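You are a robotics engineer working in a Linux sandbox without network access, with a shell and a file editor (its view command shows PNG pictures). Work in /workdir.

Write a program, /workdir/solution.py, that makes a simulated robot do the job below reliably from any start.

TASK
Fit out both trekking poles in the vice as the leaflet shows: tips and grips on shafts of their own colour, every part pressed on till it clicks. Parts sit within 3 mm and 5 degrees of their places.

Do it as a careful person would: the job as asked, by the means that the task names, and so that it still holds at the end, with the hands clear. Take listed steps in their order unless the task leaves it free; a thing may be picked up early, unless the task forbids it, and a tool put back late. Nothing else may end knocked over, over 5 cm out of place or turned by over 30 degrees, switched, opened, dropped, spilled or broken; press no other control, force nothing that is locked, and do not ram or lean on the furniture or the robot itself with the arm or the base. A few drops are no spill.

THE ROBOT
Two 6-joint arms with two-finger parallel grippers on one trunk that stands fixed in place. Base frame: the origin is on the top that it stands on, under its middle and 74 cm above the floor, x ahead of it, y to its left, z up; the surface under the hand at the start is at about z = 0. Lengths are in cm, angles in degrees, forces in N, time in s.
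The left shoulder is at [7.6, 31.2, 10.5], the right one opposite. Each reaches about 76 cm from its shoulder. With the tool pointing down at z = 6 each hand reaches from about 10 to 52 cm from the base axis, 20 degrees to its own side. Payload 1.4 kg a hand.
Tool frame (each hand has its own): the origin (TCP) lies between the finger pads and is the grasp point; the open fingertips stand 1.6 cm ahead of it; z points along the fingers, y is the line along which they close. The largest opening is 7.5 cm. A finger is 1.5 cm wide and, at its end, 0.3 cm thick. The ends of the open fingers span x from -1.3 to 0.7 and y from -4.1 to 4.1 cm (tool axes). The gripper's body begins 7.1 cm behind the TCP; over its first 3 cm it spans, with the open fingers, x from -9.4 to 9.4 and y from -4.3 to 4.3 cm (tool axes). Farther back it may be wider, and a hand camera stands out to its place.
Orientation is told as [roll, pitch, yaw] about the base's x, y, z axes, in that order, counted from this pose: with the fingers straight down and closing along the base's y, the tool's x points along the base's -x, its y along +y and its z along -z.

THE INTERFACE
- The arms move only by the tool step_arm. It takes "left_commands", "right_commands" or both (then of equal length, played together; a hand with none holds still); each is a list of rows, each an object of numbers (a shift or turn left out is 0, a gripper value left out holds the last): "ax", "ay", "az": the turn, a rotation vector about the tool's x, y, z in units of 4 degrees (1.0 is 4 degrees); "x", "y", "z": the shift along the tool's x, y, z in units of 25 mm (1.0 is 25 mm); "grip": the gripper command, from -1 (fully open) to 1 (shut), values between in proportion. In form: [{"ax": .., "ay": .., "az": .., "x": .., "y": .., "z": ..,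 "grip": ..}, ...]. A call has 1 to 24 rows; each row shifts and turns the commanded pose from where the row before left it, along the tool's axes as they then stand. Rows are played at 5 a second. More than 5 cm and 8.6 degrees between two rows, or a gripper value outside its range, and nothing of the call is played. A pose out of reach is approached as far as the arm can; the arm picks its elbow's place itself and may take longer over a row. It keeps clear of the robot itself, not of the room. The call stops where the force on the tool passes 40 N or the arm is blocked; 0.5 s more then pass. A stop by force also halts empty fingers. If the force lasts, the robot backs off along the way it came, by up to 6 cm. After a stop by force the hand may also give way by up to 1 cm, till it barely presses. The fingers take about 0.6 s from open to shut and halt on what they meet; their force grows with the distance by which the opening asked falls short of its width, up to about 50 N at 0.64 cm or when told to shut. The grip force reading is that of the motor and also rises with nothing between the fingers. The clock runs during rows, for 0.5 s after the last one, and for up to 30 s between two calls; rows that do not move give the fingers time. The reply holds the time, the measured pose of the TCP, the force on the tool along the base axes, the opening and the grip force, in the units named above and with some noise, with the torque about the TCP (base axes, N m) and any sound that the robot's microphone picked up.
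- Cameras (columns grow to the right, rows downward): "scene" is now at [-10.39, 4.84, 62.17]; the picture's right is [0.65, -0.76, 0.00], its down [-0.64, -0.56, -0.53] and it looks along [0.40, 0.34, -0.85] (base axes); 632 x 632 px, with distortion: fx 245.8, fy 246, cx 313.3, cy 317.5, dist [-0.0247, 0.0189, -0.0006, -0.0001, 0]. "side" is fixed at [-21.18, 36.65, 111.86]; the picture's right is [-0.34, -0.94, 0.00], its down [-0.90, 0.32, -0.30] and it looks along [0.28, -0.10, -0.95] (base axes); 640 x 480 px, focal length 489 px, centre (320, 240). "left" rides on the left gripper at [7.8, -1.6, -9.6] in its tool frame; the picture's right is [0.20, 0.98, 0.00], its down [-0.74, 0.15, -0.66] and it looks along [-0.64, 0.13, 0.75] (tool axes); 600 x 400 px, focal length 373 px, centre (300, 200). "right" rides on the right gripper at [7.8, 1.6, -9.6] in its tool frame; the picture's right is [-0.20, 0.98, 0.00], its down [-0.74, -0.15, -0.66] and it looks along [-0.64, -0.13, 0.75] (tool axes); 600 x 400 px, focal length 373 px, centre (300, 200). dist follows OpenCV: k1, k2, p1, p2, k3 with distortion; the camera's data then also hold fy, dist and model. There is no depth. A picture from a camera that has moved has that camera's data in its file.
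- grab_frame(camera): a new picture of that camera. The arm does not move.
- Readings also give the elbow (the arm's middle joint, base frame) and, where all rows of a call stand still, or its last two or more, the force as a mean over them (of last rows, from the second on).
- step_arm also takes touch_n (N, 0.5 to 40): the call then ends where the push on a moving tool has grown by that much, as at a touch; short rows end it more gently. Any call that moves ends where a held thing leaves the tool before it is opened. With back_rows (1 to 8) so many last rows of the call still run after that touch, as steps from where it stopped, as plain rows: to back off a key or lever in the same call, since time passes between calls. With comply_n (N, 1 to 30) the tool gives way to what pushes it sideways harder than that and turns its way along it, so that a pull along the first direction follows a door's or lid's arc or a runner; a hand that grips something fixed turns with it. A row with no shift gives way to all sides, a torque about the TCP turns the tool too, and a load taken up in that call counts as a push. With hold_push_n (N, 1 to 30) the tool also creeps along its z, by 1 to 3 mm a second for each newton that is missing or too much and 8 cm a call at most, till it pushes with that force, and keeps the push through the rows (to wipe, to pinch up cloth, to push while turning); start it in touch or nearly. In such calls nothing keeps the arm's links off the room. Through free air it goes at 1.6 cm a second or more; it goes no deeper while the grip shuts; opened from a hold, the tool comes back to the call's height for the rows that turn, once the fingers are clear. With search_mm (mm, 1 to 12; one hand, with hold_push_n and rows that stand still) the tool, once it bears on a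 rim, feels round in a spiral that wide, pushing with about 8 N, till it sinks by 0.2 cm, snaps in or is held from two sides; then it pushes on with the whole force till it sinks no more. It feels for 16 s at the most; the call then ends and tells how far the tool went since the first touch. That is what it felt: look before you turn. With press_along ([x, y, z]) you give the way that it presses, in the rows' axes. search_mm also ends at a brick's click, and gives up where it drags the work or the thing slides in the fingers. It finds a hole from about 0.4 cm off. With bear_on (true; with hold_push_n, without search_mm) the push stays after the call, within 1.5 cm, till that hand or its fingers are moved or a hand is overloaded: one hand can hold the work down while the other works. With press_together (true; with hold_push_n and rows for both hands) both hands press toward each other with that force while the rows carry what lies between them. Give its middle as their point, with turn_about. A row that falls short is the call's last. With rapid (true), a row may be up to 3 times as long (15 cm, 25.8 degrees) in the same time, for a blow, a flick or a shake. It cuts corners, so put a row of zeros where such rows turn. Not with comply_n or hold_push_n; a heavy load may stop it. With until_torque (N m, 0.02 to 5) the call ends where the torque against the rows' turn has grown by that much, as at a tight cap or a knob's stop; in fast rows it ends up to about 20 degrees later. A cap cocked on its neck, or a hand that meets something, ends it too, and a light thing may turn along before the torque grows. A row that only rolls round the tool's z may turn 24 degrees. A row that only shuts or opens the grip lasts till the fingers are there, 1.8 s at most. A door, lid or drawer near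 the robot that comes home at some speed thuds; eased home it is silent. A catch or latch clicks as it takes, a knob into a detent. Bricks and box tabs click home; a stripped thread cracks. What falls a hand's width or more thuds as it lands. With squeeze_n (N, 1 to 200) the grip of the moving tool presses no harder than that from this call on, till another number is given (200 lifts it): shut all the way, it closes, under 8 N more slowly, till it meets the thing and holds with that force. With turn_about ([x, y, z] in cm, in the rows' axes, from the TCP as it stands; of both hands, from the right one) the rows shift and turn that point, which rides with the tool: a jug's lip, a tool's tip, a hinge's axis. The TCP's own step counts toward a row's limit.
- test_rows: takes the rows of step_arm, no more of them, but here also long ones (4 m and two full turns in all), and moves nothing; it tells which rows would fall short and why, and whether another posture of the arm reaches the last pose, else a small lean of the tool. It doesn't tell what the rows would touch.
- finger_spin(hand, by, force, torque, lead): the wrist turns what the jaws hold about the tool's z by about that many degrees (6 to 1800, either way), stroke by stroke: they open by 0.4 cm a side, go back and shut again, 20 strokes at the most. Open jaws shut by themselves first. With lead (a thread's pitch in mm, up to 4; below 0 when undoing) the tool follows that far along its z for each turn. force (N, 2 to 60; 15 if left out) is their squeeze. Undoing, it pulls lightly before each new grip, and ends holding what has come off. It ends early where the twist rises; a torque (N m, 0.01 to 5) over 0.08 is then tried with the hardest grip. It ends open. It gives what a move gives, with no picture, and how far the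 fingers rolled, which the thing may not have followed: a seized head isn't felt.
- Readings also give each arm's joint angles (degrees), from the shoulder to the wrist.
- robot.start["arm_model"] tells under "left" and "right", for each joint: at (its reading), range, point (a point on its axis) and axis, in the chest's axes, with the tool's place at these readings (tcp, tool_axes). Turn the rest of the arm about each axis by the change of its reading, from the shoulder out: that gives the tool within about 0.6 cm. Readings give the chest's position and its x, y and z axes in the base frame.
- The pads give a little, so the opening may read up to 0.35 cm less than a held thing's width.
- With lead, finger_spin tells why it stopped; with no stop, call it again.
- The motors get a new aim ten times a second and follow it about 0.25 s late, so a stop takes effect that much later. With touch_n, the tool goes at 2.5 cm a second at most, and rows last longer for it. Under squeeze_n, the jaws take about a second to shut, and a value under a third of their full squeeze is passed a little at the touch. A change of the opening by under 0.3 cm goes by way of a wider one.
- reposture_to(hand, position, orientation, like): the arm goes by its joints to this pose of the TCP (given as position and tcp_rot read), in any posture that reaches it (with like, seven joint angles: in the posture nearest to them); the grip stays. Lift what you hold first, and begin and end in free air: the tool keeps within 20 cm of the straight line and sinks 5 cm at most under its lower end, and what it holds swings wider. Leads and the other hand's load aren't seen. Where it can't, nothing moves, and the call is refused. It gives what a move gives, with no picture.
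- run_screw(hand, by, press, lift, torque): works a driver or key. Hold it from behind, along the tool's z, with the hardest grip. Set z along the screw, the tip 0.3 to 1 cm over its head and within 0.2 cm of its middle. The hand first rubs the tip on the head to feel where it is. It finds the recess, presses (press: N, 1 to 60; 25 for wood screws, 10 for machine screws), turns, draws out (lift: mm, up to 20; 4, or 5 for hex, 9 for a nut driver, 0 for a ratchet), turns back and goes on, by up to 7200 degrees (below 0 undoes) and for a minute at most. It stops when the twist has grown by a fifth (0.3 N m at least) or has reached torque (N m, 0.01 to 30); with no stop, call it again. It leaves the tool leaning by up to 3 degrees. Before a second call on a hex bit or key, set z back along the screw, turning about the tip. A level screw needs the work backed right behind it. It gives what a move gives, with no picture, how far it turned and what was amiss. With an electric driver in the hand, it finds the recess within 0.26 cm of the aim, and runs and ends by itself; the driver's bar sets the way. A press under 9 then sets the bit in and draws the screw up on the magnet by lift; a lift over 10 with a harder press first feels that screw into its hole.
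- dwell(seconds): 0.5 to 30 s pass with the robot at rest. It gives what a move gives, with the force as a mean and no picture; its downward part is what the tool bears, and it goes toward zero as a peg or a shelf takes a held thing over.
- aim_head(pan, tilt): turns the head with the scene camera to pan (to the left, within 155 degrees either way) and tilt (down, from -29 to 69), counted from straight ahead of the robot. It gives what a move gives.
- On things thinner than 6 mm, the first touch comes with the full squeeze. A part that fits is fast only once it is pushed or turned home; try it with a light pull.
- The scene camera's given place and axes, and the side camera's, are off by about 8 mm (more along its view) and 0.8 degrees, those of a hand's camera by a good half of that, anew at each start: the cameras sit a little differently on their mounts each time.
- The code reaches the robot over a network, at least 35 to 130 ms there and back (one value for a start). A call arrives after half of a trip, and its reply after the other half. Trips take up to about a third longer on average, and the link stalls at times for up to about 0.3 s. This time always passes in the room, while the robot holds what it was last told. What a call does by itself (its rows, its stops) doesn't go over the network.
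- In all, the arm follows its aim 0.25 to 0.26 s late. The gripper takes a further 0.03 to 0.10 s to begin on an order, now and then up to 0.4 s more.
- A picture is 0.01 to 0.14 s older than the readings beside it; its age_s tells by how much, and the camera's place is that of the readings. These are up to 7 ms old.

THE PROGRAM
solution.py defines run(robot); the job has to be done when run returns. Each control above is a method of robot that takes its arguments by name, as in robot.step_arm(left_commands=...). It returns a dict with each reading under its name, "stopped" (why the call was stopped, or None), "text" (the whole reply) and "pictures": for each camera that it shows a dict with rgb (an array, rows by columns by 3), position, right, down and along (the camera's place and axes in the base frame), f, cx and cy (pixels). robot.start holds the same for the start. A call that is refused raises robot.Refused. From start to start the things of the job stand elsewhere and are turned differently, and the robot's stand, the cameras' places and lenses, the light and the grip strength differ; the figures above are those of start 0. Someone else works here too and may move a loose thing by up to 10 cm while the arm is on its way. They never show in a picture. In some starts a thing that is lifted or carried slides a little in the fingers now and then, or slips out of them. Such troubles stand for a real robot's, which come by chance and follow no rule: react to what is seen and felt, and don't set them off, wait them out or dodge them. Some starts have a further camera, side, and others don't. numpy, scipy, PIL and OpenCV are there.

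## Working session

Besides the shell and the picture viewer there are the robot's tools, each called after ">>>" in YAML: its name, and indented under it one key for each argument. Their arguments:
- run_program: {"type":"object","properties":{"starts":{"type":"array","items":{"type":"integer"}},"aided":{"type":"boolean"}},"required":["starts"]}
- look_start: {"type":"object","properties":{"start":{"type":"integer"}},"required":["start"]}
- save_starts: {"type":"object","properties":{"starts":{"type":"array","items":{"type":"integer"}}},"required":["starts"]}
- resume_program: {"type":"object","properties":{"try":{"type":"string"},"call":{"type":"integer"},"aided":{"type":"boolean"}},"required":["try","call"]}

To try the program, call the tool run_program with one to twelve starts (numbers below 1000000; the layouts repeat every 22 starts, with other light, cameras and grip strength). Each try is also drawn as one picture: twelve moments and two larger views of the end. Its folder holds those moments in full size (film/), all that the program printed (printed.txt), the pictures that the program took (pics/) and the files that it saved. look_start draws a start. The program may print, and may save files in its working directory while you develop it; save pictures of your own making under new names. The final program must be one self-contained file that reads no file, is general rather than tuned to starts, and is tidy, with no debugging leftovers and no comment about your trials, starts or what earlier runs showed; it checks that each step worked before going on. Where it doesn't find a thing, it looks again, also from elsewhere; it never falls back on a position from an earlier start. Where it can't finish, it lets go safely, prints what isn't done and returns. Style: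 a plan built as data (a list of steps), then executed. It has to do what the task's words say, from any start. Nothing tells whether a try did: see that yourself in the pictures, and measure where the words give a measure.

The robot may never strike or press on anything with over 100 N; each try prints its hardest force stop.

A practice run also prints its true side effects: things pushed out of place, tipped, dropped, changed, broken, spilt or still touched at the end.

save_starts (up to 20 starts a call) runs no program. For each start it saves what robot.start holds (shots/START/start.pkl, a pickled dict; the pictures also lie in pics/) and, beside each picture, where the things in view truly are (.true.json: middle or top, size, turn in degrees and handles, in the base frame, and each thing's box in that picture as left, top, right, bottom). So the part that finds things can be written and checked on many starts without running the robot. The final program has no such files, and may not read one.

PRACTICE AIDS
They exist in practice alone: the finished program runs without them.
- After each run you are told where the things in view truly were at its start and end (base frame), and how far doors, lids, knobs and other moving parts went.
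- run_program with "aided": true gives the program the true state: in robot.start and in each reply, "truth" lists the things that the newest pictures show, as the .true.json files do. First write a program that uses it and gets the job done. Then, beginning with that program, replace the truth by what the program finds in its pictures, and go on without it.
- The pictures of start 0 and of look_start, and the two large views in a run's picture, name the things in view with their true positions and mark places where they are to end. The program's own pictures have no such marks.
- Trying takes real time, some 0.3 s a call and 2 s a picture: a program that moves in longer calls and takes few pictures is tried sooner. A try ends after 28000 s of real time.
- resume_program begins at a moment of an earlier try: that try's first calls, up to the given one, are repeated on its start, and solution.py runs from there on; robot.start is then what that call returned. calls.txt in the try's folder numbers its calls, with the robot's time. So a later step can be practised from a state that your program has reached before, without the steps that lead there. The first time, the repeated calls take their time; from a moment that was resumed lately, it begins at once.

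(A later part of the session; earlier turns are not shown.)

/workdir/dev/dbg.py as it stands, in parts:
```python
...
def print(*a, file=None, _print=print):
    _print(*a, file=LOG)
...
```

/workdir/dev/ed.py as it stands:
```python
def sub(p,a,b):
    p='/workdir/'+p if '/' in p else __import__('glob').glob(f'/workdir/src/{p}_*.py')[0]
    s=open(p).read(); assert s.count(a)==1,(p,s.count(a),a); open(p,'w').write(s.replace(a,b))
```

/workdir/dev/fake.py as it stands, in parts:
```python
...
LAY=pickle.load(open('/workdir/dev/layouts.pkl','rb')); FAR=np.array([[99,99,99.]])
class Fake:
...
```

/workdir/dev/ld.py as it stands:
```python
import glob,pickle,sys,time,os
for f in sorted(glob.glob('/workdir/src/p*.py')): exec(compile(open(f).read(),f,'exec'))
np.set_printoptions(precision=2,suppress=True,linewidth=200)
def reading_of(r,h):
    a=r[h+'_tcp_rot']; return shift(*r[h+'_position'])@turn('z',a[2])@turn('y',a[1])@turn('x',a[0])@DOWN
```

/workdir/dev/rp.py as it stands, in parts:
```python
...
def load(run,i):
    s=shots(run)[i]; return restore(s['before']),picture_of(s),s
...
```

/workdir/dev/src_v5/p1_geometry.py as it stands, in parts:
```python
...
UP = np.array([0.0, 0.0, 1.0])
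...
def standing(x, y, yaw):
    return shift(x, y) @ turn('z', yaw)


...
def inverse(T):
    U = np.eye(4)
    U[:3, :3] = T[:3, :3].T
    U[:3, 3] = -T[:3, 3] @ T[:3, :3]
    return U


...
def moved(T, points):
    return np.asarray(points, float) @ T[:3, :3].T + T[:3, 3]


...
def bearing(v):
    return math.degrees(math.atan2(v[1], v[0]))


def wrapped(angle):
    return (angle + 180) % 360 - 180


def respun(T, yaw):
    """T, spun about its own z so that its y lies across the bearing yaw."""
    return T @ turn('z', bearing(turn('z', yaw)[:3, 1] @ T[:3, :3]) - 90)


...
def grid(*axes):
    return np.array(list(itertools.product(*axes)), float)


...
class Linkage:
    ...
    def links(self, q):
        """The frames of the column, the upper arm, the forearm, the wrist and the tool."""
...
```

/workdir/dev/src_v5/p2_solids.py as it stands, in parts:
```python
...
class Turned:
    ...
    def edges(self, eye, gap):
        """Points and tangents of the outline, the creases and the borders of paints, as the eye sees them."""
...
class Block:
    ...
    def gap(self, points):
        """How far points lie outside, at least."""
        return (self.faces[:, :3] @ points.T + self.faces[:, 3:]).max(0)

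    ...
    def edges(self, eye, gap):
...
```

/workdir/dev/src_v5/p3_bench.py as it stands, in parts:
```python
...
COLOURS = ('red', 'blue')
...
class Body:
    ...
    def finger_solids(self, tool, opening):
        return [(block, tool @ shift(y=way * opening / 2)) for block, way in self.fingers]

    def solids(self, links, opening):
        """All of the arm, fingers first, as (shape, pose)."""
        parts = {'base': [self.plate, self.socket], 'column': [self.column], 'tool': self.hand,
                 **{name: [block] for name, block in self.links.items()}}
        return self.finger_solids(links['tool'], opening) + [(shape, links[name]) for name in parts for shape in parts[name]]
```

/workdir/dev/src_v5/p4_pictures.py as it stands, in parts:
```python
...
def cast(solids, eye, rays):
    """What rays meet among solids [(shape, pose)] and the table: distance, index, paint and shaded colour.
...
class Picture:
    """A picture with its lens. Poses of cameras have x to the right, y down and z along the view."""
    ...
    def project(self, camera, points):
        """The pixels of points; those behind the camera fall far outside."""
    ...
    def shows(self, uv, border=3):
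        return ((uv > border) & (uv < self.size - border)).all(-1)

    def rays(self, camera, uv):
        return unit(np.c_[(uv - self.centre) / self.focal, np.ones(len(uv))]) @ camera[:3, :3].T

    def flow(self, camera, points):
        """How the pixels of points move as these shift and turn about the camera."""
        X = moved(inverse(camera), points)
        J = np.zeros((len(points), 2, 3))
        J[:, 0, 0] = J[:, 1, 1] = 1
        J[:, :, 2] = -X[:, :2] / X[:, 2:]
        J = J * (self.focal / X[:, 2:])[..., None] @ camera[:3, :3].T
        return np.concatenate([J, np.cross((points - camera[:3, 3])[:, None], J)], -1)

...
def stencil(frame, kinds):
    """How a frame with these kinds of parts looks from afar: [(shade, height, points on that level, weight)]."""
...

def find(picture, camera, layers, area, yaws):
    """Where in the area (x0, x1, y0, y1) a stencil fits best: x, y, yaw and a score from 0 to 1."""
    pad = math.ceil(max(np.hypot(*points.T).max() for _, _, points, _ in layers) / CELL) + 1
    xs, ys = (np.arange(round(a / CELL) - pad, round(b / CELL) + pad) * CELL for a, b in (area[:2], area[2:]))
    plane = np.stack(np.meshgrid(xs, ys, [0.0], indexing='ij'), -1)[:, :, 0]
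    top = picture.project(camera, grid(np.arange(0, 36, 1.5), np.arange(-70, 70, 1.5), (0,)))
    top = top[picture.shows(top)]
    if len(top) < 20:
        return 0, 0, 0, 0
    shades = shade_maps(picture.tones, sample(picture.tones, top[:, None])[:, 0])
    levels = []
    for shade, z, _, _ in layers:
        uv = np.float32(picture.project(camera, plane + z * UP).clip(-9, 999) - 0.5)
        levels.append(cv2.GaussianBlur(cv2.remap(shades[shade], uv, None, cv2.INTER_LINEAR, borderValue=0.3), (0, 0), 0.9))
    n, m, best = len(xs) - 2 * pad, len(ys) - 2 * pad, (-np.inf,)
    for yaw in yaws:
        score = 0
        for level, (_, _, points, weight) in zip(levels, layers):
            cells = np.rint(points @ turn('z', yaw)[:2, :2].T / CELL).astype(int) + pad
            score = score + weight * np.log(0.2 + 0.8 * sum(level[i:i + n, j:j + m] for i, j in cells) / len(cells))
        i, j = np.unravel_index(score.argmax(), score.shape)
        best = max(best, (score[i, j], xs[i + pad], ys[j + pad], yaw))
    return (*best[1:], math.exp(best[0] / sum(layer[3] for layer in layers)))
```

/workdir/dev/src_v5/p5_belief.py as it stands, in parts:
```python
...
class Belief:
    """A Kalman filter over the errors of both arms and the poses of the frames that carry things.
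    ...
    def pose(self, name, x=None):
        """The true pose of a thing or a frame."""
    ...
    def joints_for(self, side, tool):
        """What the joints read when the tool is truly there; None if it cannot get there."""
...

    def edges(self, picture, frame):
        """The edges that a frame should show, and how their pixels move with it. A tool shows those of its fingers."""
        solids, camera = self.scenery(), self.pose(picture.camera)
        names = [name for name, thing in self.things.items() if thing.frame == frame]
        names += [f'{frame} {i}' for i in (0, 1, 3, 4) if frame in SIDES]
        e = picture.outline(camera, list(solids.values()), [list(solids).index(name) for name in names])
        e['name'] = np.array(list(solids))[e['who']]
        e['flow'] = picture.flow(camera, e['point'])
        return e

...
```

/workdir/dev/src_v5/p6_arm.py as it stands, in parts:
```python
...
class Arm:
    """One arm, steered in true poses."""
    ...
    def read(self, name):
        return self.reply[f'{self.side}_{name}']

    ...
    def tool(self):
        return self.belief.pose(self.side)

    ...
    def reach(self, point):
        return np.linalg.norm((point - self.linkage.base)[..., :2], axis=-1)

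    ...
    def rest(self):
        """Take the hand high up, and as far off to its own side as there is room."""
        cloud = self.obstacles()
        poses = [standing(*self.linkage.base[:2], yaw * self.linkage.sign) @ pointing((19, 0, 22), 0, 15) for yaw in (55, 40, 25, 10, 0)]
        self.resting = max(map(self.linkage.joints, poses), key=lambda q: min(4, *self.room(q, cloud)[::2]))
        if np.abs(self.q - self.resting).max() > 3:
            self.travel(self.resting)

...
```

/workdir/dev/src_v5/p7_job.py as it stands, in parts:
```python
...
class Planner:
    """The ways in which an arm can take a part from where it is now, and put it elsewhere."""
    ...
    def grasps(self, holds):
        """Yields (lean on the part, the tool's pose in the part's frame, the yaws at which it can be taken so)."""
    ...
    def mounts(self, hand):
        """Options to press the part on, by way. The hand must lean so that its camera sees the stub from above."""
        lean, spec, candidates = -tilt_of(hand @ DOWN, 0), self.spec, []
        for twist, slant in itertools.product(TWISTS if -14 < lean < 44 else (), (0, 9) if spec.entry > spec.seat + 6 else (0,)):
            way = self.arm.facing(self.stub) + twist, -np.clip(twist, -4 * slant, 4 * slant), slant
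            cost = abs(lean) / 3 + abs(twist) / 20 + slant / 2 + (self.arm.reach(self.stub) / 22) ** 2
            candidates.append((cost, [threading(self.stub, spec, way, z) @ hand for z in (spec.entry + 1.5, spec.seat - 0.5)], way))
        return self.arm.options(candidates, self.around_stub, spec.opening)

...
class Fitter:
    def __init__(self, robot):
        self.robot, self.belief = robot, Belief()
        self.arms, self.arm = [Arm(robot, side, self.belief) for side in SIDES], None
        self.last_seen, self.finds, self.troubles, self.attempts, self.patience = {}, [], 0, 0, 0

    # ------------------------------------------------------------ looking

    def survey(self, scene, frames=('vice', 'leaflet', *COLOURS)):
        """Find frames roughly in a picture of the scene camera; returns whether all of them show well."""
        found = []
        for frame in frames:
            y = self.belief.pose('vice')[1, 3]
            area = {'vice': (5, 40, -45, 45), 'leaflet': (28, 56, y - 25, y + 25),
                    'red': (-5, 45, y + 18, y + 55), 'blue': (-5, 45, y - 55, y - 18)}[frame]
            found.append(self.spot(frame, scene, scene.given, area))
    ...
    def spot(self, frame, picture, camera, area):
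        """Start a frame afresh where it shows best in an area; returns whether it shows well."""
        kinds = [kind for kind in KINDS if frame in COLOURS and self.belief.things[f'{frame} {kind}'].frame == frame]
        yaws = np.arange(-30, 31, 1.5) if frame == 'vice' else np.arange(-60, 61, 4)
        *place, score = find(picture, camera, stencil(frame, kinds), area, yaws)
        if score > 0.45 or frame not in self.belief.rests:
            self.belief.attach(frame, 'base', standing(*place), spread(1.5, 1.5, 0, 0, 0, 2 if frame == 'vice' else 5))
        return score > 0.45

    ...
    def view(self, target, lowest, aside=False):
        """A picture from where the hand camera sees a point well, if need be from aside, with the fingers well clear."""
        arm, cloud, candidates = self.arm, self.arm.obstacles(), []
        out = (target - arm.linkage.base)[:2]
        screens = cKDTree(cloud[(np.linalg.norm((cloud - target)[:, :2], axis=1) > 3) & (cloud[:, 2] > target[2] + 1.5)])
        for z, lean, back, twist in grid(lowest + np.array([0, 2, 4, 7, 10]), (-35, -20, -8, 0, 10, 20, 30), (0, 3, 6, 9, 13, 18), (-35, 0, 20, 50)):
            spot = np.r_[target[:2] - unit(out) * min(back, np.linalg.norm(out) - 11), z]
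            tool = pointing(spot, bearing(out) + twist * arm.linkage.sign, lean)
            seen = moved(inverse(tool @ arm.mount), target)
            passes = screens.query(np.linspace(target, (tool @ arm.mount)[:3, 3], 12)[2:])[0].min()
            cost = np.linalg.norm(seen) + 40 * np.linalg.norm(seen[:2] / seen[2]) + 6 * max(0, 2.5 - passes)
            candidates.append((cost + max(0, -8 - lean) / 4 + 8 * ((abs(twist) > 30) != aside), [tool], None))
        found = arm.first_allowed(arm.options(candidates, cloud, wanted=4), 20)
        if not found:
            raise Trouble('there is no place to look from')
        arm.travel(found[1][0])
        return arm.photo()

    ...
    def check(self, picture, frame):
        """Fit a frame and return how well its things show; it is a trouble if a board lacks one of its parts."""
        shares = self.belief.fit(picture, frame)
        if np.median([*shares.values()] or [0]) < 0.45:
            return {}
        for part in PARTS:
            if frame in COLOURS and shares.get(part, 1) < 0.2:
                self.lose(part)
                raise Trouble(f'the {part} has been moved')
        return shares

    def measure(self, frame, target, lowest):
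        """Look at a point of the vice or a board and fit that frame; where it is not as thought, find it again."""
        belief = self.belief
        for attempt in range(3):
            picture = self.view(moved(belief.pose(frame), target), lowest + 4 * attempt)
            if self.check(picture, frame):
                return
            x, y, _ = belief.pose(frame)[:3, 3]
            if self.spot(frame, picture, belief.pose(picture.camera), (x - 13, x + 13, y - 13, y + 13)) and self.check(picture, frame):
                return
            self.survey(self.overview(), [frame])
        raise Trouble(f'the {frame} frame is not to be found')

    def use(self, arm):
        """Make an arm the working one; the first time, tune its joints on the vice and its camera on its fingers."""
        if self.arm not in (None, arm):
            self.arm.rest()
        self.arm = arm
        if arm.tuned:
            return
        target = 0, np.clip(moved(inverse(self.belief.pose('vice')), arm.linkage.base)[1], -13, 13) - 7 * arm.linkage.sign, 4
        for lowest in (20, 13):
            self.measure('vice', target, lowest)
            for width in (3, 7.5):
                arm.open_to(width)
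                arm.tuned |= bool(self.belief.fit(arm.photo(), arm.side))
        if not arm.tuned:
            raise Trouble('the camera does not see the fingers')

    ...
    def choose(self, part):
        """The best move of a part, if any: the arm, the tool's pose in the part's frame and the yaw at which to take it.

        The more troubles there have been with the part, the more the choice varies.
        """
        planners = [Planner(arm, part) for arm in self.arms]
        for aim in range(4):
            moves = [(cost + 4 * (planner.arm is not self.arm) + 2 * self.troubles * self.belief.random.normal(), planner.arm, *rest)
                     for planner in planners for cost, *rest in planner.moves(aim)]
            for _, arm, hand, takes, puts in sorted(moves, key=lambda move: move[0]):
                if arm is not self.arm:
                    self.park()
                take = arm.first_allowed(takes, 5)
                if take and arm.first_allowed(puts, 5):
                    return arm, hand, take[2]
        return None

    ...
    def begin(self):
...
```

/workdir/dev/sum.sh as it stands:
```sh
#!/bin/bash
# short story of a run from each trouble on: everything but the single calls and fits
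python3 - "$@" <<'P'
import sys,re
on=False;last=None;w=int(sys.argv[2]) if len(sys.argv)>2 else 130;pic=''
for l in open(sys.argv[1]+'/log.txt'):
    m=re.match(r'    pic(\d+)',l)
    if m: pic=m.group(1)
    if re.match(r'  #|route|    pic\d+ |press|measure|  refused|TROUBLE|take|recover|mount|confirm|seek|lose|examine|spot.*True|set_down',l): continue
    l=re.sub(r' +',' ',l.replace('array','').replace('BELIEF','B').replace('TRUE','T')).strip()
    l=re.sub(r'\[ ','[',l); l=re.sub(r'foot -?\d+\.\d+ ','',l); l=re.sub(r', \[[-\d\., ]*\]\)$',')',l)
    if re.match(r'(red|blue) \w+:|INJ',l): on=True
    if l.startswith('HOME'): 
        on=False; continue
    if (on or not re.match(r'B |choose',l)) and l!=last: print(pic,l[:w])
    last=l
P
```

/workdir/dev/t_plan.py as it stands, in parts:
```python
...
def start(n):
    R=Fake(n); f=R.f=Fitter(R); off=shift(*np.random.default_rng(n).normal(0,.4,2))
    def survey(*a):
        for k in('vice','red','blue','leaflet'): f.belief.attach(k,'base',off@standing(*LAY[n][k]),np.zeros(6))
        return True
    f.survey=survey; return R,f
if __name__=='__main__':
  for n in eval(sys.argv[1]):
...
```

View /workdir/dev/m0.png

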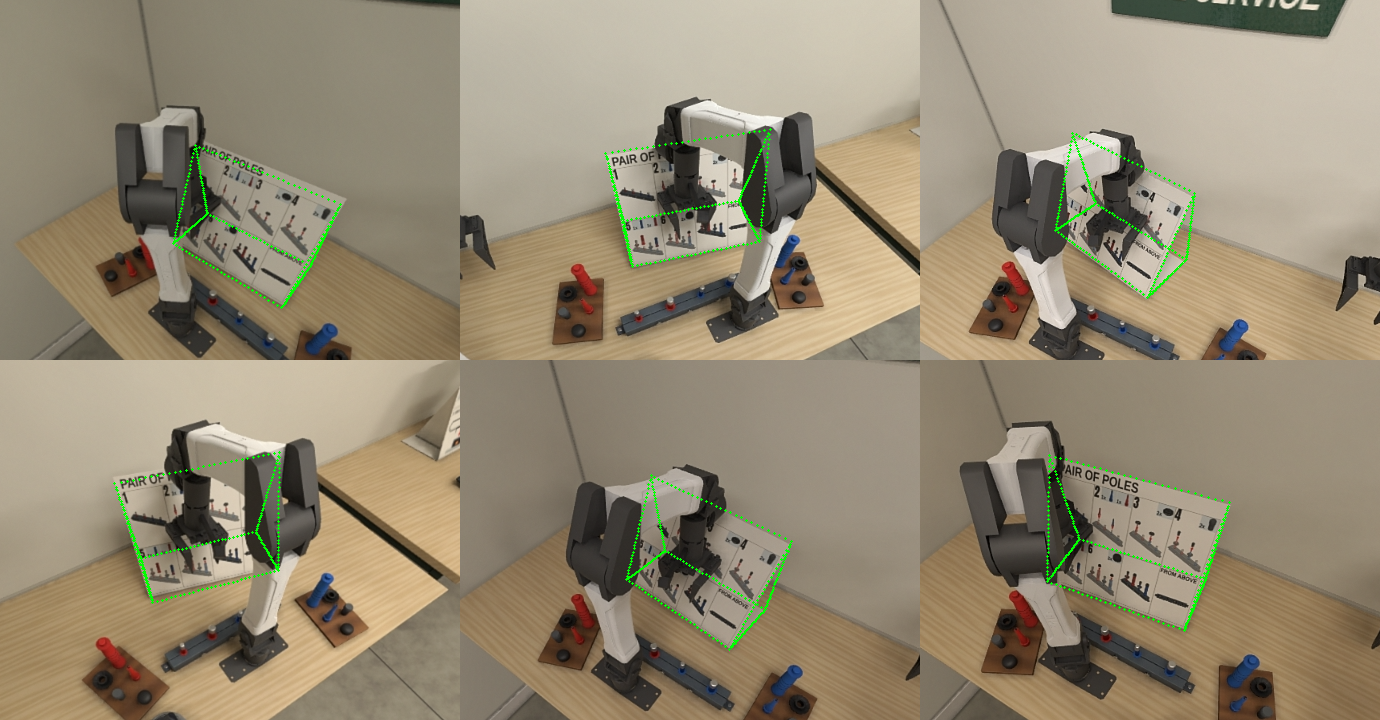

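```bash
cd /workdir; export OMP_NUM_THREADS=1; cat > dev/t_lf3.py <<'E'
exec(open('/workdir/dev/fake.py').read())
def sten(w_in,w_out,zs):
    across = np.arange(-20, 21, 2.5)
    face=lambda z,ys:grid((-9.6+0.55*z,),ys)
    return ([('paper', z, face(z,across), 0.4) for z in (1, 4, 8, 13, 19, 25)]
            + [(shade, z, face(z,(-y,y)), w) for z in zs for shade,y,w in (('paper',20.2,w_in),('table',22.2,w_out))]
            + [('table', 0, grid((-11,), across), 1.0)])
variants=[(0.001,.2,(1,4,8),.75),(.2,.2,(1,4,8),.6),(.2,.2,(1,4,8),.8),(.4,.4,(1,4,8),.6),(.4,.4,(1,4,8),.8),(.4,.3,(1,3,5),.7)]
_sm=shade_maps
def shade_maps(t,tab): return {k:np.float32(np.where(HID,FILL,v)) for k,v in _sm(t,tab).items()}
E=[];O=[]
for n in range(40):
    R=Fake(n); f=Fitter(R); pic=Picture(R.start,'scene'); L=LAY[n]; y=L['vice'][1]; row=[]
    uv=grid(*(np.arange(2,s,4) for s in pic.size)); sol=[s for a in f.arms for s in a.solids(a.q)]
    HID=cv2.resize(np.uint8(cast(sol,pic.given[:3,3],pic.rays(pic.given,uv))[1]>=0).reshape(pic.size//4).T,tuple(pic.size),interpolation=cv2.INTER_NEAREST)>0
    if n==13: im=R.start['pictures']['scene']['rgb'].copy(); im[HID,1]=200; cv2.imwrite('/workdir/dev/m0.png',im[...,::-1])
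    for v in variants:
        FILL=v[3]
        *p,s=find(pic,pic.given,sten(*v[:3]),(28,56,y-25,y+25),np.arange(-40,41,4))
        e=moved(inverse(standing(*L['leaflet'])),np.r_[p[:2],0])[:2]; row.append([*e,p[2]-L['leaflet'][2],s])
    E.append(row)
E=np.array(E)
for i,v in enumerate(variants): print(v,'max',np.abs(E[:,i,:3]).max(0),'rms',np.sqrt((E[:,i,:3]**2).mean(0)),'minscore',E[:,i,3].min(), np.flatnonzero(np.abs(E[:,i,1])>2.5))
E
python3 dev/t_lf3.py
```

```text
(0.001, 0.2, (1, 4, 8), 0.75) max [2.17 3.02 4.  ] rms [0.98 1.23 1.67] minscore 0.8123053141348233 [ 9 13 35]
(0.2, 0.2, (1, 4, 8), 0.6) max [2.17 2.21 4.  ] rms [0.98 0.89 1.6 ] minscore 0.7832671247524851 []
(0.2, 0.2, (1, 4, 8), 0.8) max [ 8.61 16.41 48.  ] rms [1.66 2.74 7.73] minscore 0.8288735528427306 [14]
(0.4, 0.4, (1, 4, 8), 0.6) max [2.17 2.21 4.  ] rms [0.97 0.9  1.6 ] minscore 0.7709221396171874 []
(0.4, 0.4, (1, 4, 8), 0.8) max [16.01 16.41 48.  ] rms [3.02 3.04 8.61] minscore 0.8181450899399925 [14 27]
(0.4, 0.3, (1, 3, 5), 0.7) max [2.09 2.42 4.  ] rms [0.96 0.94 1.89] minscore 0.8082089575788397 []
```

View /workdir/dev/m0.png

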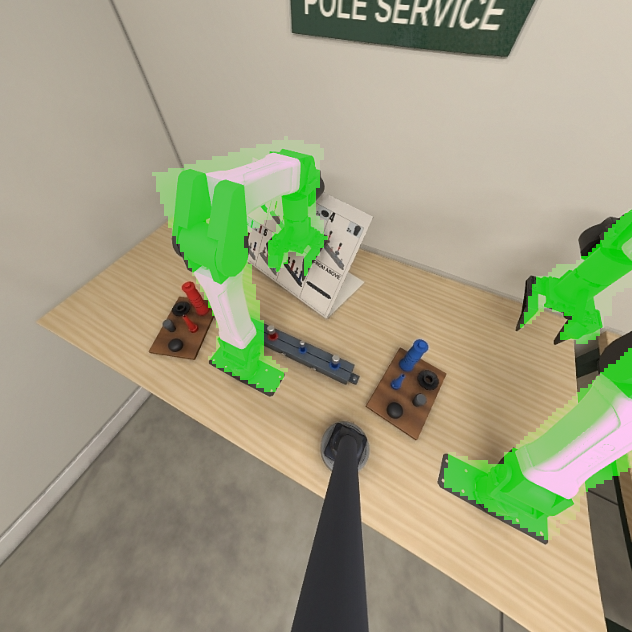

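```bash
cd /workdir; export OMP_NUM_THREADS=1; python3 - <<'E'
exec(open('dev/ed.py').read())
sub('p4',"""        across = np.arange(-20, 21, 2.5)
        return ([('paper', z, grid((-9.6 + 0.55 * z,), across), 0.4) for z in (1, 4, 8, 13, 19, 25)]
                + [('table', z, grid((-9.6 + 0.55 * z,), (-22.5, 22.5)), 0.2) for z in (1, 4, 8)]
                + [('table', 0, grid((-11,), across), 1.0)])""",
"""        across, face = np.arange(-20, 21, 2.5), lambda z, ys: grid((-9.6 + 0.55 * z,), ys)
        return ([('paper', z, face(z, across), 0.4) for z in (1, 4, 8, 13, 19, 25)]
                + [(shade, z, face(z, (-y, y)), 0.3) for z in (1, 4, 8) for shade, y in (('paper', 20.2), ('table', 22.2))]
                + [('table', 0, grid((-11,), across), 1.0)])""")
sub('p4','''def find(picture, camera, layers, area, yaws):
    """Where in the area (x0, x1, y0, y1) a stencil fits best: x, y, yaw and a score from 0 to 1."""''',
'''def find(picture, camera, layers, area, yaws, screens):
    """Where in the area (x0, x1, y0, y1) a stencil fits best: x, y, yaw and a score from 0 to 1.

    What is hidden by the screens, a list of solids, speaks neither for a place nor against it.
    """''')
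sub('p4',"""    levels = []
    for shade, z, _, _ in layers:
        uv = np.float32(picture.project(camera, plane + z * UP).clip(-9, 999) - 0.5)
        levels.append(cv2.GaussianBlur(cv2.remap(shades[shade], uv, None, cv2.INTER_LINEAR, borderValue=0.3), (0, 0), 0.9))""",
"""    hidden, levels = picture.covered(camera, screens), []
    for shade, z, _, _ in layers:
        uv = np.float32(picture.project(camera, plane + z * UP).clip(-9, 999) - 0.5)
        level = cv2.remap(np.where(hidden, np.float32(0.55), shades[shade]), uv, None, cv2.INTER_LINEAR, borderValue=0.3)
        levels.append(cv2.GaussianBlur(level, (0, 0), 0.9))""")
sub('p4',"""    def flow(self, camera, points):""",'''    def covered(self, camera, solids):
        """A mask of the pixels that show any of some solids."""
        who = cast(solids, camera[:3, 3], self.rays(camera, grid(*(np.arange(2, n, 4) for n in self.size))))[1]
        return cv2.resize(np.uint8(who >= 0).reshape(self.size // 4).T, tuple(self.size)) > 0

    def flow(self, camera, points):''')
sub('p7',"""        *place, score = find(picture, camera, stencil(frame, kinds), area, yaws)""",
"""        screens = [solid for arm in self.arms for solid in arm.solids(arm.q) if frame == 'leaflet']
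        *place, score = find(picture, camera, stencil(frame, kinds), area, yaws, screens)""")
E
cat > dev/t_lf2.py <<'E'
exec(open('/workdir/dev/fake.py').read())
E=[]
for n in range(40):
    R=Fake(n); f=Fitter(R); pic=Picture(R.start,'scene'); ok=f.survey(pic); B=f.belief; L=LAY[n]; assert ok
    E.append([np.r_[moved(inverse(standing(*L[k])),B.pose(k)[:3,3])[:2], wrapped(bearing(B.pose(k)[:3,0])-L[k][2])] for k in ('vice','leaflet','red','blue')])
E=np.array(E); print(np.abs(E).max(0)); print(E.mean(0)); print(E.std(0))
E
python3 dev/t_lf2.py; sed -n 95,178p src/p1_geometry.py
```

```text
[[ 2.5   2.    1.5 ]
 [ 2.17  2.21  4.  ]
 [ 2.19  2.29  7.  ]
 [ 2.    2.13 10.  ]]
[[-0.26 -0.06 -0.49]
 [ 0.31 -0.21 -0.17]
 [-0.05 -0.08  1.23]
 [-0.14  0.1  -3.2 ]]
[[0.87 0.83 1.36]
 [0.93 0.85 1.66]
 [1.   0.98 2.53]
 [0.8  1.06 2.92]]


def wrapped(angle):
    return (angle + 180) % 360 - 180


def respun(T, yaw):
    """T, spun about its own z so that its y lies across the bearing yaw."""
    return T @ turn('z', bearing(turn('z', yaw)[:3, 1] @ T[:3, :3]) - 90)


def tilt_of(T, yaw):
    """How far the z of T is tilted from upright toward the bearing yaw."""
    return math.degrees(math.atan2(T[:3, 2] @ turn('z', yaw)[:3, 0], T[2, 2]))


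def grid(*axes):
    return np.array(list(itertools.product(*axes)), float)


def spread(x, y, z, roll, pitch, yaw):
    """Standard deviations of a pose."""
    return np.r_[x, y, z, np.radians([roll, pitch, yaw])]


# ---------------------------------------------------------------- the arm's joints

class Linkage:
    """The nominal kinematics of one arm."""

    LIMITS = np.array([[-148, 173], [-88, 118], [2, 175], [-88, 88], [2, 178], [-118, 118]], float)
    HOME = np.array([0, 25, 72.5, 82.5, 90, 0], float)
    SHOULDER, UPPER, FORE, DROP, HAND = (2.0, 0, 10.5), 26.4, (24.5, 0, 6.0), 7.4, (4.4, 0, 16.63)

    def __init__(self, side):
        self.sign = 1 if side == 'left' else -1
        self.base = np.array([6.0, 30.0 * self.sign, 0.0])

    def links(self, q):
        """The frames of the column, the upper arm, the forearm, the wrist and the tool."""
        column = shift(*self.base) @ turn('z', -self.sign * q[0])
        upper = column @ shift(*self.SHOULDER) @ turn('y', q[1])
        fore = upper @ shift(z=self.UPPER) @ turn('y', q[2] - 90)
        wrist = fore @ shift(*self.FORE) @ turn('y', q[3] - 90)
        hand = wrist @ shift(z=-self.DROP) @ turn('x', self.sign * (q[4] - 90)) @ turn('z', self.sign * q[5])
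        return [column, upper, fore, wrist, hand @ DOWN @ shift(*self.HAND)]

    def joints(self, T):
        """The joint angles for a tool pose, or None where the arm is too short."""
        wrist = moved(T, np.negative(self.HAND)) - self.base
        swing = bearing(wrist)
        M = turn('z', -swing) @ T @ DOWN
        pitch = math.atan2(M[0, 2], M[2, 2])
        out = math.hypot(wrist[0], wrist[1]) - self.SHOULDER[0] + self.DROP * math.sin(pitch)
        high = wrist[2] - self.SHOULDER[2] + self.DROP * math.cos(pitch)
        span = math.hypot(out, high)
        cos = (self.UPPER ** 2 + span ** 2 - np.dot(self.FORE, self.FORE)) / (2 * self.UPPER * span)
        if abs(cos) > 1:
            return None
        upper = math.atan2(out, high) - math.acos(cos)
        fore = math.atan2(out - self.UPPER * math.sin(upper), high - self.UPPER * math.cos(upper))
        fore += math.atan2(self.FORE[2], self.FORE[0])
        wag = math.asin(np.clip(-M[1, 2], -1, 1))
        return np.degrees([-self.sign * math.radians(swing), upper, fore - upper, pitch + math.pi - fore,
                           math.pi / 2 + self.sign * wag, self.sign * math.atan2(M[1, 0], M[1, 1])])

    def leeway(self, q):
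        """How far the joints are from their ends."""
        return -99 if q is None else min((q - self.LIMITS[:, 0]).min(), (self.LIMITS[:, 1] - q).min())

    def play(self, q, errors):
        """How far the real joints are from their readings: errors[:6] are offsets, errors[6:9] tell the sag."""
        upper, fore, wrist = np.radians(np.cumsum(q[1:4] - (0, 90, 90)))
        moments = [0.3 * self.UPPER * math.sin(upper), 0.2 * (self.FORE[0] * math.cos(fore) + self.FORE[2] * math.sin(fore)),
                   -1.67 * math.sin(wrist)]
        return errors[:6] + np.array([0, *errors[6:9] * np.cumsum(moments[::-1])[::-1], 0, 0])

    def stand(self, errors):
        """How the real arm stands: errors[9:11] tilt it, errors[11:] shift it."""
        return shift(*self.base + errors[11:]) @ turn('x', errors[9]) @ turn('y', errors[10]) @ shift(*-self.base)

    def bent(self, q, errors):
        """The links of the real arm."""
        return list(self.stand(errors) @ self.links(q + self.play(q, errors)))
```

```bash
cd /workdir; export OMP_NUM_THREADS=1; cat > dev/t_view.py <<'E'
exec(open('/workdir/dev/fake.py').read())
Arm.photo=lambda s:Picture(s.robot.start,s.side)
def start(n,k=0):
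    R=Fake(n); f=R.f=Fitter(R); R.kind='tip'; f.survey(Picture(R.start,'scene')); 
    f.survey=lambda *a:True; f.begin(); return R,f
if __name__=='__main__':
  for n in eval(sys.argv[1]):
    R,f=start(n); B=f.belief; print(n,B.pose('vice')[:2,3],end=' ')
    for arm in f.arms:
        target = 0, np.clip(moved(inverse(B.pose('vice')), arm.linkage.base)[1], -13, 13) - 7 * arm.linkage.sign, 4
        if arm.reach(moved(B.pose('vice'),target))>45: continue
        if f.arm: f.arm.rest()
        f.arm=arm; print('|',arm.side[0].upper(),end=' ')
        for low in eval(sys.argv[2]):
            try:
                p=f.view(moved(B.pose('vice'),target),low); T=arm.tool(); e=B.edges(p,'vice'); s=moved(inverse(B.pose(p.camera)),moved(B.pose('vice'),target))
                print(f"{low}: z{T[2,3]:.0f} n{len(e['uv'])} off{np.linalg.norm(s[:2]/s[2]):.2f}",end='  ')
            except Trouble as t: print(f'{low}: NONE',end='  ')
    print(flush=True)
E
python3 dev/t_view.py "[20,14,36,0,10,1,3]" "(24,20,17,13)"
```

```text
20 [ 15.5 -27. ] | R 24: NONE  20: z20 n55 off0.70  17: z17 n131 off0.57  13: z13 n236 off0.28  
14 [ 17.5 -26.5] | R 24: z24 n0 off1.00  20: z20 n16 off0.72  17: z17 n184 off0.50  13: z13 n280 off0.21  
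36 [ 15.5 -26. ] | R 24: NONE  20: z20 n60 off0.70  17: z17 n137 off0.57  13: z13 n319 off0.29  
0 [16. 23.] | L 24: z24 n0 off1.00  20: z20 n80 off0.70  17: z17 n191 off0.55  13: z13 n340 off0.26  
10 [16.5 23.5] | L 24: z24 n0 off1.00  20: z20 n73 off0.70  17: z17 n194 off0.53  13: z13 n341 off0.24  
1 [ 13.5 -16. ] | L 24: z24 n233 off0.25  20: z20 n274 off0.16  17: z17 n295 off0.11  13: z13 n329 off0.10  | R 24: NONE  20: z20 n9 off0.87  17: z17 n73 off0.75  13: z13 n193 off0.57  
3 [ 15.5 -15.5] | L 24: z24 n241 off0.25  20: z20 n282 off0.16  17: z17 n304 off0.11  13: z13 n340 off0.09  | R 24: z24 n16 off1.00  20: z20 n105 off0.77  17: z17 n236 off0.53  13: z13 n311 off0.26  
```

```bash
cd /workdir; export OMP_NUM_THREADS=1; python3 - <<'E'
exec(open('dev/ed.py').read())
sub('p7',"""        target = 0, np.clip(moved(inverse(self.belief.pose('vice')), arm.linkage.base)[1], -13, 13) - 7 * arm.linkage.sign, 4
        for lowest in (20, 13):
            self.measure('vice', target, lowest)
""","""        spots = grid((0,), np.arange(-13, 7) * arm.linkage.sign, (4,))
        for lowest, reach in ((19, 23), (13, 14)):
            self.measure('vice', spots[np.abs(arm.reach(moved(self.belief.pose('vice'), spots)) - reach).argmin()], lowest)
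""")
sub('p7',"""            picture = self.view(moved(belief.pose(frame), target), lowest + 4 * attempt)""",
"""            picture = self.view(moved(belief.pose(frame), target), lowest, attempt == 1)""")
sub('p7',"""            candidates.append((cost + max(0, -8 - lean) / 4 + 8 * ((abs(twist) > 30) != aside), [tool], None))""",
"""            cost += max(0, -8 - lean) / 4 + 8 * ((abs(twist) > 30) != aside) + min(self.troubles, 6) * self.belief.random.random()
            candidates.append((cost, [tool], None))""")
E
cat > dev/t_view.py <<'E'
exec(open('/workdir/dev/fake.py').read())
Arm.photo=lambda s:Picture(s.robot.start,s.side)
def start(n,k=0):
    R=Fake(n); f=R.f=Fitter(R); R.kind='tip'; f.survey(Picture(R.start,'scene')); 
    f.survey=lambda *a:True; f.begin(); return R,f
def fit(s,p,fr,*a): return {n:1 for n,t in s.things.items() if t.frame==fr} or {'x':1}
Belief.fit=fit
def measure(f,frame,target,low):
    B=f.belief; arm=f.arm
    try:
        p=f.view(moved(B.pose(frame),target),low); T=arm.tool(); e=B.edges(p,frame); s=moved(inverse(B.pose(p.camera)),moved(B.pose(frame),target))
        print(f"z{T[2,3]:.0f} n{len(e['uv'])} {np.linalg.norm(s[:2]/s[2]):.2f}",end='  ')
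    except Trouble as t: print(f'{low}: NONE',end='  ')
Fitter.measure=measure
if __name__=='__main__':
  for n in eval(sys.argv[1]):
    R,f=start(n); B=f.belief; print(n,end=' ')
    for arm in f.arms:
        if arm.reach(B.pose('vice')[:3,3])>50: continue
        print('|',arm.side[0].upper(),end=' '); f.use(arm)
        for c in COLOURS:
            if arm.reach(B.pose(c)[:3,3])<45: print(c[0],end=':'); f.measure(c,B.things[c+' tip'].at[:3,3]/2,17)
    print(flush=True)
E
python3 dev/t_view.py "range(0,22,2)" & python3 dev/t_view.py "range(1,22,2)" > /tmp/b.txt; wait; cat /tmp/b.txt
```

```text
0 | L z19 n129 0.31  z13 n249 0.19  r:z17 n378 0.26  b:z17 n335 0.09  
2 | L z19 n153 0.31  z13 n286 0.18  r:z17 n399 0.34  b:z17 n361 0.17  
4 | L z19 n136 0.33  z13 n244 0.20  r:z17 n383 0.34  b:z17 n363 0.17  
6 | L z19 n277 0.14  z13 n324 0.10  r:z17 n381 0.35  | R z19 n153 0.43  z13 n262 0.21  b:z17 n376 0.34  
8 | L z19 n133 0.33  z13 n281 0.21  r:z17 n401 0.34  b:z17 n353 0.17  
10 | L z19 n139 0.33  z13 n258 0.19  r:z17 n397 0.34  b:z17 n321 0.09  
12 | L z19 n131 0.33  z13 n240 0.20  r:z17 n384 0.26  b:z17 n359 0.17  
14 | R z19 n98 0.43  z13 n251 0.19  r:z17 n351 0.09  b:z17 n376 0.26  
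16 | L z19 n292 0.14  z13 n340 0.10  r:z17 n331 0.45  | R z19 n159 0.44  z13 n232 0.21  r:z17 n356 0.17  b:z17 n374 0.39  
18 | L z19 n296 0.14  z13 n320 0.07  r:z17 n379 0.35  | R z19 n152 0.44  z13 n255 0.19  r:z17 n320 0.17  b:z17 n385 0.35  
20 | R z19 n94 0.42  z13 n217 0.23  r:z17 n334 0.10  b:z17 n374 0.26  
1 | L z19 n281 0.14  z13 n329 0.10  r:z17 n337 0.45  | R z19 n151 0.43  z13 n273 0.44  r:z17 n352 0.17  b:z17 n319 0.54  
3 | L z19 n288 0.14  z13 n340 0.09  r:z17 n351 0.46  | R z19 n189 0.32  z13 n243 0.19  b:z17 n381 0.37  
5 | L z19 n282 0.14  z13 n306 0.07  r:z17 n422 0.16  | R z19 n138 0.44  z13 n259 0.19  r:z17 n317 0.10  b:z17 n377 0.26  
7 | L z19 n281 0.14  z13 n332 0.10  r:z17 n408 0.16  | R z19 n152 0.43  z13 n245 0.18  b:z17 n398 0.34  
9 | L z19 n145 0.31  z13 n245 0.19  r:z17 n385 0.26  b:z17 n384 0.17  
11 | L z19 n124 0.31  z13 n259 0.19  r:z17 n396 0.34  b:z17 n348 0.09  
13 | L z19 n130 0.33  z13 n280 0.22  r:z17 n403 0.35  b:z17 n348 0.09  
15 | L z19 n295 0.14  z13 n320 0.07  r:z17 n406 0.24  | R z19 n153 0.44  z13 n277 0.19  b:z17 n383 0.35  
17 | L z19 n284 0.14  z13 n334 0.10  r:z17 n341 0.45  | R z19 n153 0.43  z13 n215 0.20  r:z17 n328 0.17  b:z17 n400 0.34  
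19 | L z19 n128 0.31  z13 n249 0.19  r:z17 n389 0.34  b:z17 n364 0.17  
21 | L z19 n289 0.14  z13 n340 0.10  r:z17 n380 0.35  | R z19 n185 0.31  z13 n322 0.19  b:z17 n360 0.39  
```

```bash
cd /workdir; export OMP_NUM_THREADS=1; python3 - <<'E'
exec(open('dev/ed.py').read())
sub('p7',"((19, 23), (13, 14))","((17, 21), (13, 14))")
sub('p7',"""            if frame in COLOURS and shares.get(part, 1) < 0.2:
""","""            if frame in COLOURS and shares.get(part, 1) < 0.2 and self.belief.in_view(picture, part):
""")
sub('p5',"""    def edges(self, picture, frame):""",'''    def in_view(self, picture, name):
        """Whether nearly all of a thing is within the bounds of a picture."""
        points = moved(self.pose(name), self.things[name].shape.cloud)
        return picture.shows(picture.project(self.pose(picture.camera), points)).mean() > 0.7

    def edges(self, picture, frame):''')
sub('p7',"cost = abs(lean) / 3 + abs(twist) / 20","cost = abs(lean) / 3 + max(0, lean - 25) / 2 + abs(twist) / 20")
sub('p7',"""            moves = [(cost + 4 * (planner.arm is not self.arm) + 2 * self.troubles * self.belief.random.normal(), planner.arm, *rest)
""","""            moves = [(cost + 4 * (planner.arm is not self.arm) + self.whim(), planner.arm, *rest)
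""")
sub('p7',"""        \"\"\"The best move of a part, if any: the arm, the tool's pose in the part's frame and the yaw at which to take it.

        The more troubles there have been with the part, the more the choice varies.
        \"\"\"
""","""        \"\"\"The best move of a part, if any: the arm, the tool's pose in the part's frame and the yaw at which to take it.\"\"\"
""")
sub('p7',"+ min(self.troubles, 6) * self.belief.random.random()","+ self.whim() / 3")
sub('p7',"""    # ------------------------------------------------------------ looking
""",'''    def whim(self):
        """A random cost that grows with the troubles over a part, so that what keeps failing is done in another way."""
        return 1.5 * np.clip(self.troubles - 1, 0, 8) * self.belief.random.normal()

    # ------------------------------------------------------------ looking
''')
E
dev/sum.sh runs/019_start15 150 | head -70; grep -l "no hand could" runs/01[5-9]*/log.txt | xargs grep -c "no hand could"
```

```text
 DROPS {}
27 blue tip: it has slipped out of the fingers
28 next [-0.9 -39.86 -0. ] 0
30 patches [([6.64, -52.87, 1. ])]
30 next [6.64 -52.87 1. ] 1
32 patches [([7.18, -53.19, 1. ])]
33 B blue tip [7.51 -54.26 1.6 ] tilt 96.5 T ([6.9, -54.2, 1.7], 99)
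33 shove blue tip
34 blue tip: no hand could get at it
35 blue tip: the blue foot has been moved
35 next [4.79 -60.55 -0. ] 0
37 patches [([5.09, -64.04, 0. ]), ([6.95, -85.78, 0. ])]
38 B blue foot [4.76 -64.09 1.02] tilt 84.4 T ([4.2, -64.1, 1.2], 82)
39 next [8.97 -59.5 -0. ] 0
41 patches [([6.45, -58.5 , 0. ])]
42 B blue tip [6.02 -59.68 0.76] tilt 96.7 T ([5.4, -59.8, 0.8], 96)
42 choose blue tip right lean 95 hold 3.1 twist -7
46 B blue tip [6.05 -59.77 3.57] tilt 96.2 T ([5.4, -59.8, 3.7], 97)
48 B blue tip [25.08 -61.88 0.74] tilt 96.8 T ([24.2, -61.8, 0.8], 96)
49 B blue tip [24.91 -61.78 0.69] tilt 96.8 T ([24.2, -61.8, 0.8], 96)
49 choose blue tip right lean -55 hold 5.8 twist 84
53 B blue tip [25.15 -61.98 3.67] tilt 95.6 T ([24.3, -61.9, 3.8], 96)
55 blue tip: a pose is out of reach
57 B blue tip [6.8 -11. 0.92] tilt 97.0 T ([6.1, -11.2, 0.8], 96)
58 B blue tip [6.87 -11.03 0.87] tilt 96.6 T ([6.1, -11.2, 0.8], 96)
58 choose blue tip right lean -50 hold 4.1 twist -25
62 B blue tip [6.72 -11.09 3.77] tilt 96.3 T ([6.0, -11.4, 3.7], 96)
64 B blue tip [24.97 -37.73 3.69] tilt 0.2 T ([24.2, -37.8, 3.6], 0)
65 B blue tip [24.85 -37.76 3.66] tilt 0.4 T ([24.2, -37.8, 3.6], 0)
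65 choose blue tip right lean -10 hold 3.0 twist -42
69 B blue tip [24.84 -37.59 6.32] tilt 1.5 T ([24.1, -37.8, 6.3], 1)
72 B blue tip [16.74 -21.46 9.48] tilt 0.6 T ([16.0, -21.5, 9.5], 1)
73 choose red basket left lean -0 hold 2.1 twist 70
74 choose red basket left lean 0 hold 2.1 twist 70
78 B red basket [28.43 19.09 4.63] tilt 1.7 T ([27.9, 19.1, 4.6], 1)
85 B red basket [16.62 -3.41 7.91] tilt 0.6 T ([16.0, -3.5, 7.8], 1)
86 choose blue basket right lean 0 hold 2.1 twist -42
87 choose blue basket right lean -0 hold 2.1 twist -42
93 B blue basket [10.37 -51.56 4.68] tilt 1.0 T ([9.5, -51.6, 4.6], 0)
98 B blue basket [16.73 -21.4 7.93] tilt 0.4 T ([16.0, -21.5, 7.9], 1)
99 choose red foot right lean 20 hold 3.1 twist -0
101 red foot: the red foot has been moved
102 next [23.17 28.11 0. ] 0
104 patches [([30.01, 19.27, 1. ])]
104 next [30.01 19.27 1. ] 1
106 patches [([30.76, 19.27, 1. ])]
107 B red foot [28.86 19.62 2.82] tilt 0.8 T ([28.2, 19.5, 2.8], 0)
107 choose red foot left lean 10 hold 3.1 twist 84
111 B red foot [28.93 19.74 5.67] tilt 1.2 T ([28.2, 19.6, 5.7], 0)
116 B red foot [16.79 -3.5 12.37] tilt 0.4 T ([16.1, -3.6, 12.4], 2)
118 B blue foot [4.75 -64.15 1.06] tilt 83.8 T ([4.2, -64.2, 1.2], 82)
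118 choose blue foot right lean -45 hold 3.7 twist 67
123 B blue foot [4.84 -64.26 4.03] tilt 82.6 T ([4.2, -64.1, 4.1], 82)
125 B blue foot [25.08 -61.88 1.88] tilt 0.2 T ([24.2, -61.8, 1.8], 0)
126 B blue foot [24.95 -61.82 1.85] tilt 1.2 T ([24.2, -61.8, 1.8], 0)
126 choose blue foot right lean 15 hold 3.1 twist -0
130 B blue foot [24.97 -61.99 4.71] tilt 1.7 T ([24.2, -61.9, 4.7], 0)
133 B blue foot [16.91 -21.27 12.44] tilt 0.5 T ([16.2, -21.4, 12.5], 2)
134 choose red grip right lean 25 hold 6.5 twist -0
135 choose red grip right lean 20 hold 6.6 twist -0
139 B red grip [28.85 13.11 9.98] tilt 0.4 T ([28.1, 12.9, 10.0], 0)
141 B red grip [16.71 -12.43 10.44] tilt 0.4 T ([16.0, -12.5, 10.5], 0)
142 choose blue grip right lean 15 hold 6.6 twist -28
147 B blue grip [10.4 -45.53 9.72] tilt 0.5 T ([9.6, -45.5, 9.7], 0)
150 B blue grip [16.68 -30.46 10.32] tilt 0.5 T ([16.0, -30.5, 10.5], 0)
151 choose red cap right lean 15 hold 2.0 twist -7
159 B red cap [16.95 17.54 5.08] tilt 0.9 T ([16.3, 17.4, 5.1], 0)
162 B red cap [16.65 -12.36 16.53] tilt 0.1 T ([16.0, -12.5, 16.5], 0)
163 choose blue cap right lean 35 hold 1.8 twist -28
168 B blue cap [-1.47 -49.93 5. ] tilt 0.6 T ([-2.2, -49.9, 5.0], 0)
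runs/017_start27/log.txt:3
runs/017_start36/log.txt:3
runs/017_start40/log.txt:3
runs/018_start25/log.txt:9
runs/018_start49/log.txt:52
runs/019_start15/log.txt:3
runs/019_start20/log.txt:3
```

```bash
cd /workdir; export OMP_NUM_THREADS=1; grep -n -B3 "^shove" runs/018_start25/log.txt runs/019_start20/log.txt runs/019_start15/log.txt runs/017*/log.txt runs/018_start49/log.txt| grep -E "BELIEF|INJ|pic" | cut -c1-170 | head -30
cat > dev/t_tight.py <<'E'
exec(open('/workdir/dev/rp.py').read())
def who(s,q,opening,part,floor):
    B=s.belief; F=B.links(s.side,q); hand=s.body.finger_solids(F['tool'],opening)+[(b,F['tool']) for b in s.body.hand]+[(b,F[n]) for n,b in s.body.links.items()]
    out=[]
    for nm,(sh,T0) in B.solids().items():
        if nm==part: continue
        c=moved(T0,sh.cloud); c=c[c[:,2]>floor+.4]
        if len(c): out+=[(round(float(b.gap(moved(inverse(T),c)).min()),1),'ffffffrmscUFL'[i],nm) for i,(b,T) in enumerate(hand)]
    return min(out)
run,i,part=sys.argv[1],int(sys.argv[2]),sys.argv[3]
B,pic,s=load(run,i)
for arm in B.arms.values():
    if arm.reach(B.pose(part)[:3,3])>55: continue
    P=Planner(arm,part)
    for lean,hand,yaws in P.grasps(P.spec.holds):
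        if lean%15: continue
        for yaw in yaws[:2]:
            tool=respun(P.source,yaw)@hand; q=arm.joints_for(tool)
            print(arm.side[0],lean,'%.1f'%hand[2,3],'%.0f'%yaw,'unreach' if q is None else (who(arm,q,3.6,part,P.floor),who(arm,q,2.4,part,P.floor)))
E
python3 dev/t_tight.py 019_start15 34 "blue tip"
```

```text
runs/018_start25/log.txt-325-    pic40 shading 0.44
runs/018_start25/log.txt-326-    pic40 part  [-0.  0.  0.  0. -0. -0.] FAILED 0.11 n=113 
runs/018_start25/log.txt-327-    BELIEF blue tip [ 12.59 -51.55   1.85] foot 2.29 tilt 97.0 TRUE ([12.6, -51.8, 1.8], 96, [0.0, 3.6])
runs/018_start25/log.txt-381-    pic47 shading 0.57
runs/018_start25/log.txt-382-    pic47 part  [-0.  0.  0.  0.  0.  0.] FAILED 0.14 n=114 
runs/018_start25/log.txt-383-    BELIEF blue tip [ 13.06 -52.09   1.86] foot 2.32 tilt 97.4 TRUE ([13.0, -52.3, 1.8], 97, [0.0, 3.7])
runs/018_start25/log.txt-490-    pic60 shading 0.42
runs/018_start25/log.txt-491-    pic60 part  [ 0.  0. -0. -0. -0.  0.] FAILED 0.12 n=98 
runs/018_start25/log.txt-492-    BELIEF blue tip [ 10.95 -55.55   1.75] foot 2.32 tilt 99.2 TRUE ([11.0, -55.8, 1.7], 99, [-0.2, 3.7])
runs/019_start20/log.txt-313-    pic30 shading 0.49
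runs/019_start20/log.txt-314-    pic30 part  [ 0. -0.  0. -0.  0.  0.] FAILED 0.23 n=91 
runs/019_start20/log.txt-315-    BELIEF red tip [17.19  4.32  2.65] foot 2.18 tilt 82.4 TRUE ([17.4, 4.0, 1.8], 96, [-0.1, 3.8])
runs/019_start15/log.txt-187-    pic33 shading 0.84
runs/019_start15/log.txt-188-    pic33 part  [ 0.  0.  0.  0. -0. -0.] FAILED 0.11 n=112 
runs/019_start15/log.txt-189-    BELIEF blue tip [  7.51 -54.26   1.6 ] foot 2.01 tilt 96.5 TRUE ([6.9, -54.2, 1.7], 99, [-0.3, 3.7])
runs/017_start27/log.txt-598-    pic89 shading -0.08
runs/017_start27/log.txt-599-    BELIEF blue basket [ 22.38 -63.7    0.86] foot 0.06 tilt 1.8 TRUE ([22.1, -63.7, 0.8], 0, [0.0, 1.6])
runs/017_start27/log.txt-600-INJECTED no hand
runs/017_start36/log.txt-238-    pic37 shading 0.00
runs/017_start36/log.txt-239-    BELIEF red basket [20.24  7.83  1.82] foot 1.02 tilt 1.3 TRUE ([21.0, 7.6, 1.8], 0, [1.0, 2.6])
runs/017_start36/log.txt-240-INJECTED no hand
runs/017_start40/log.txt-107-    pic16 part  [ 0. -0.  0.  0. -0.  0.] FAILED 0.19 n=86 
runs/017_start40/log.txt-108-    BELIEF red tip [15.76 14.77  2.48] foot 2.37 tilt 88.4 TRUE ([15.3, 14.6, 2.8], 79, [0.5, 5.1])
runs/017_start40/log.txt-109-INJECTED no hand
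runs/018_start49/log.txt-917-    pic97 shading 0.76
runs/018_start49/log.txt-918-    pic97 part  [ 0. -0.  0.  0. -0.  0.] FAILED 0.50 n=64 
runs/018_start49/log.txt-919-    BELIEF blue foot [16.01  2.    2.5 ] foot 2.29 tilt 83.3 TRUE ([16.0, -3.4, 12.4], 1, [10.6, 14.3])
runs/018_start49/log.txt-1124-    pic126 part  [-0.43 -0.2   0.01  0.04 -0.32  0.11] ok 0.88 n=40 
runs/018_start49/log.txt-1125-    pic126 shading 0.73
runs/018_start49/log.txt-1126-    BELIEF blue foot [15.96  2.28  2.65] foot 2.71 tilt 92.0 TRUE ([16.0, -3.4, 12.4], 1, [10.6, 14.3])
r -120 1.8 121 unreach
r -105 2.1 121 unreach
r -90 2.3 121 unreach
r -75 2.5 121 unreach
r -60 2.7 121 unreach
r 75 2.0 -59 ((-0.0, 'f', 'blue basket'), (-0.1, 'f', 'blue basket'))
r 90 1.8 -59 ((0.0, 'f', 'blue basket'), (0.0, 'f', 'blue basket'))
r 105 1.6 -59 ((-0.3, 'f', 'blue foot'), (-0.3, 'f', 'blue foot'))
r 120 1.4 -59 ((-0.3, 'f', 'blue foot'), (-0.3, 'f', 'blue foot'))
r 135 1.2 -59 ((-0.3, 'f', 'blue foot'), (-0.2, 'f', 'blue foot'))
r -120 3.2 121 unreach
r -105 3.4 121 unreach
r -90 3.6 121 unreach
r -75 3.8 121 unreach
r -60 4.0 121 unreach
r 75 3.4 -59 ((-0.1, 'f', 'blue basket'), (-0.1, 'f', 'blue basket'))
r 90 3.2 -59 ((-0.1, 'f', 'blue basket'), (-0.1, 'f', 'blue basket'))
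r 105 2.9 -59 ((-0.1, 'f', 'blue basket'), (-0.1, 'f', 'blue basket'))
r 120 2.7 -59 ((-0.0, 'f', 'blue basket'), (-0.1, 'f', 'blue basket'))
r 135 2.5 -59 ((-0.1, 'f', 'blue basket'), (-0.5, 'f', 'blue foot'))
r -120 4.9 121 unreach
r -105 5.2 121 unreach
r -90 5.4 121 unreach
r -75 5.6 121 unreach
r -60 5.8 121 unreach
r 75 5.2 -59 ((-0.1, 'f', 'blue basket'), (0.2, 'f', 'blue basket'))
r 90 4.9 -59 ((-0.1, 'f', 'blue basket'), (0.2, 'f', 'blue basket'))
r 105 4.7 -59 ((-0.1, 'f', 'blue basket'), (0.2, 'f', 'blue basket'))
r 120 4.5 -59 ((-0.1, 'f', 'blue basket'), (0.2, 'f', 'blue basket'))
r 135 4.3 -59 ((-0.1, 'f', 'blue basket'), (0.2, 'f', 'blue basket'))
```

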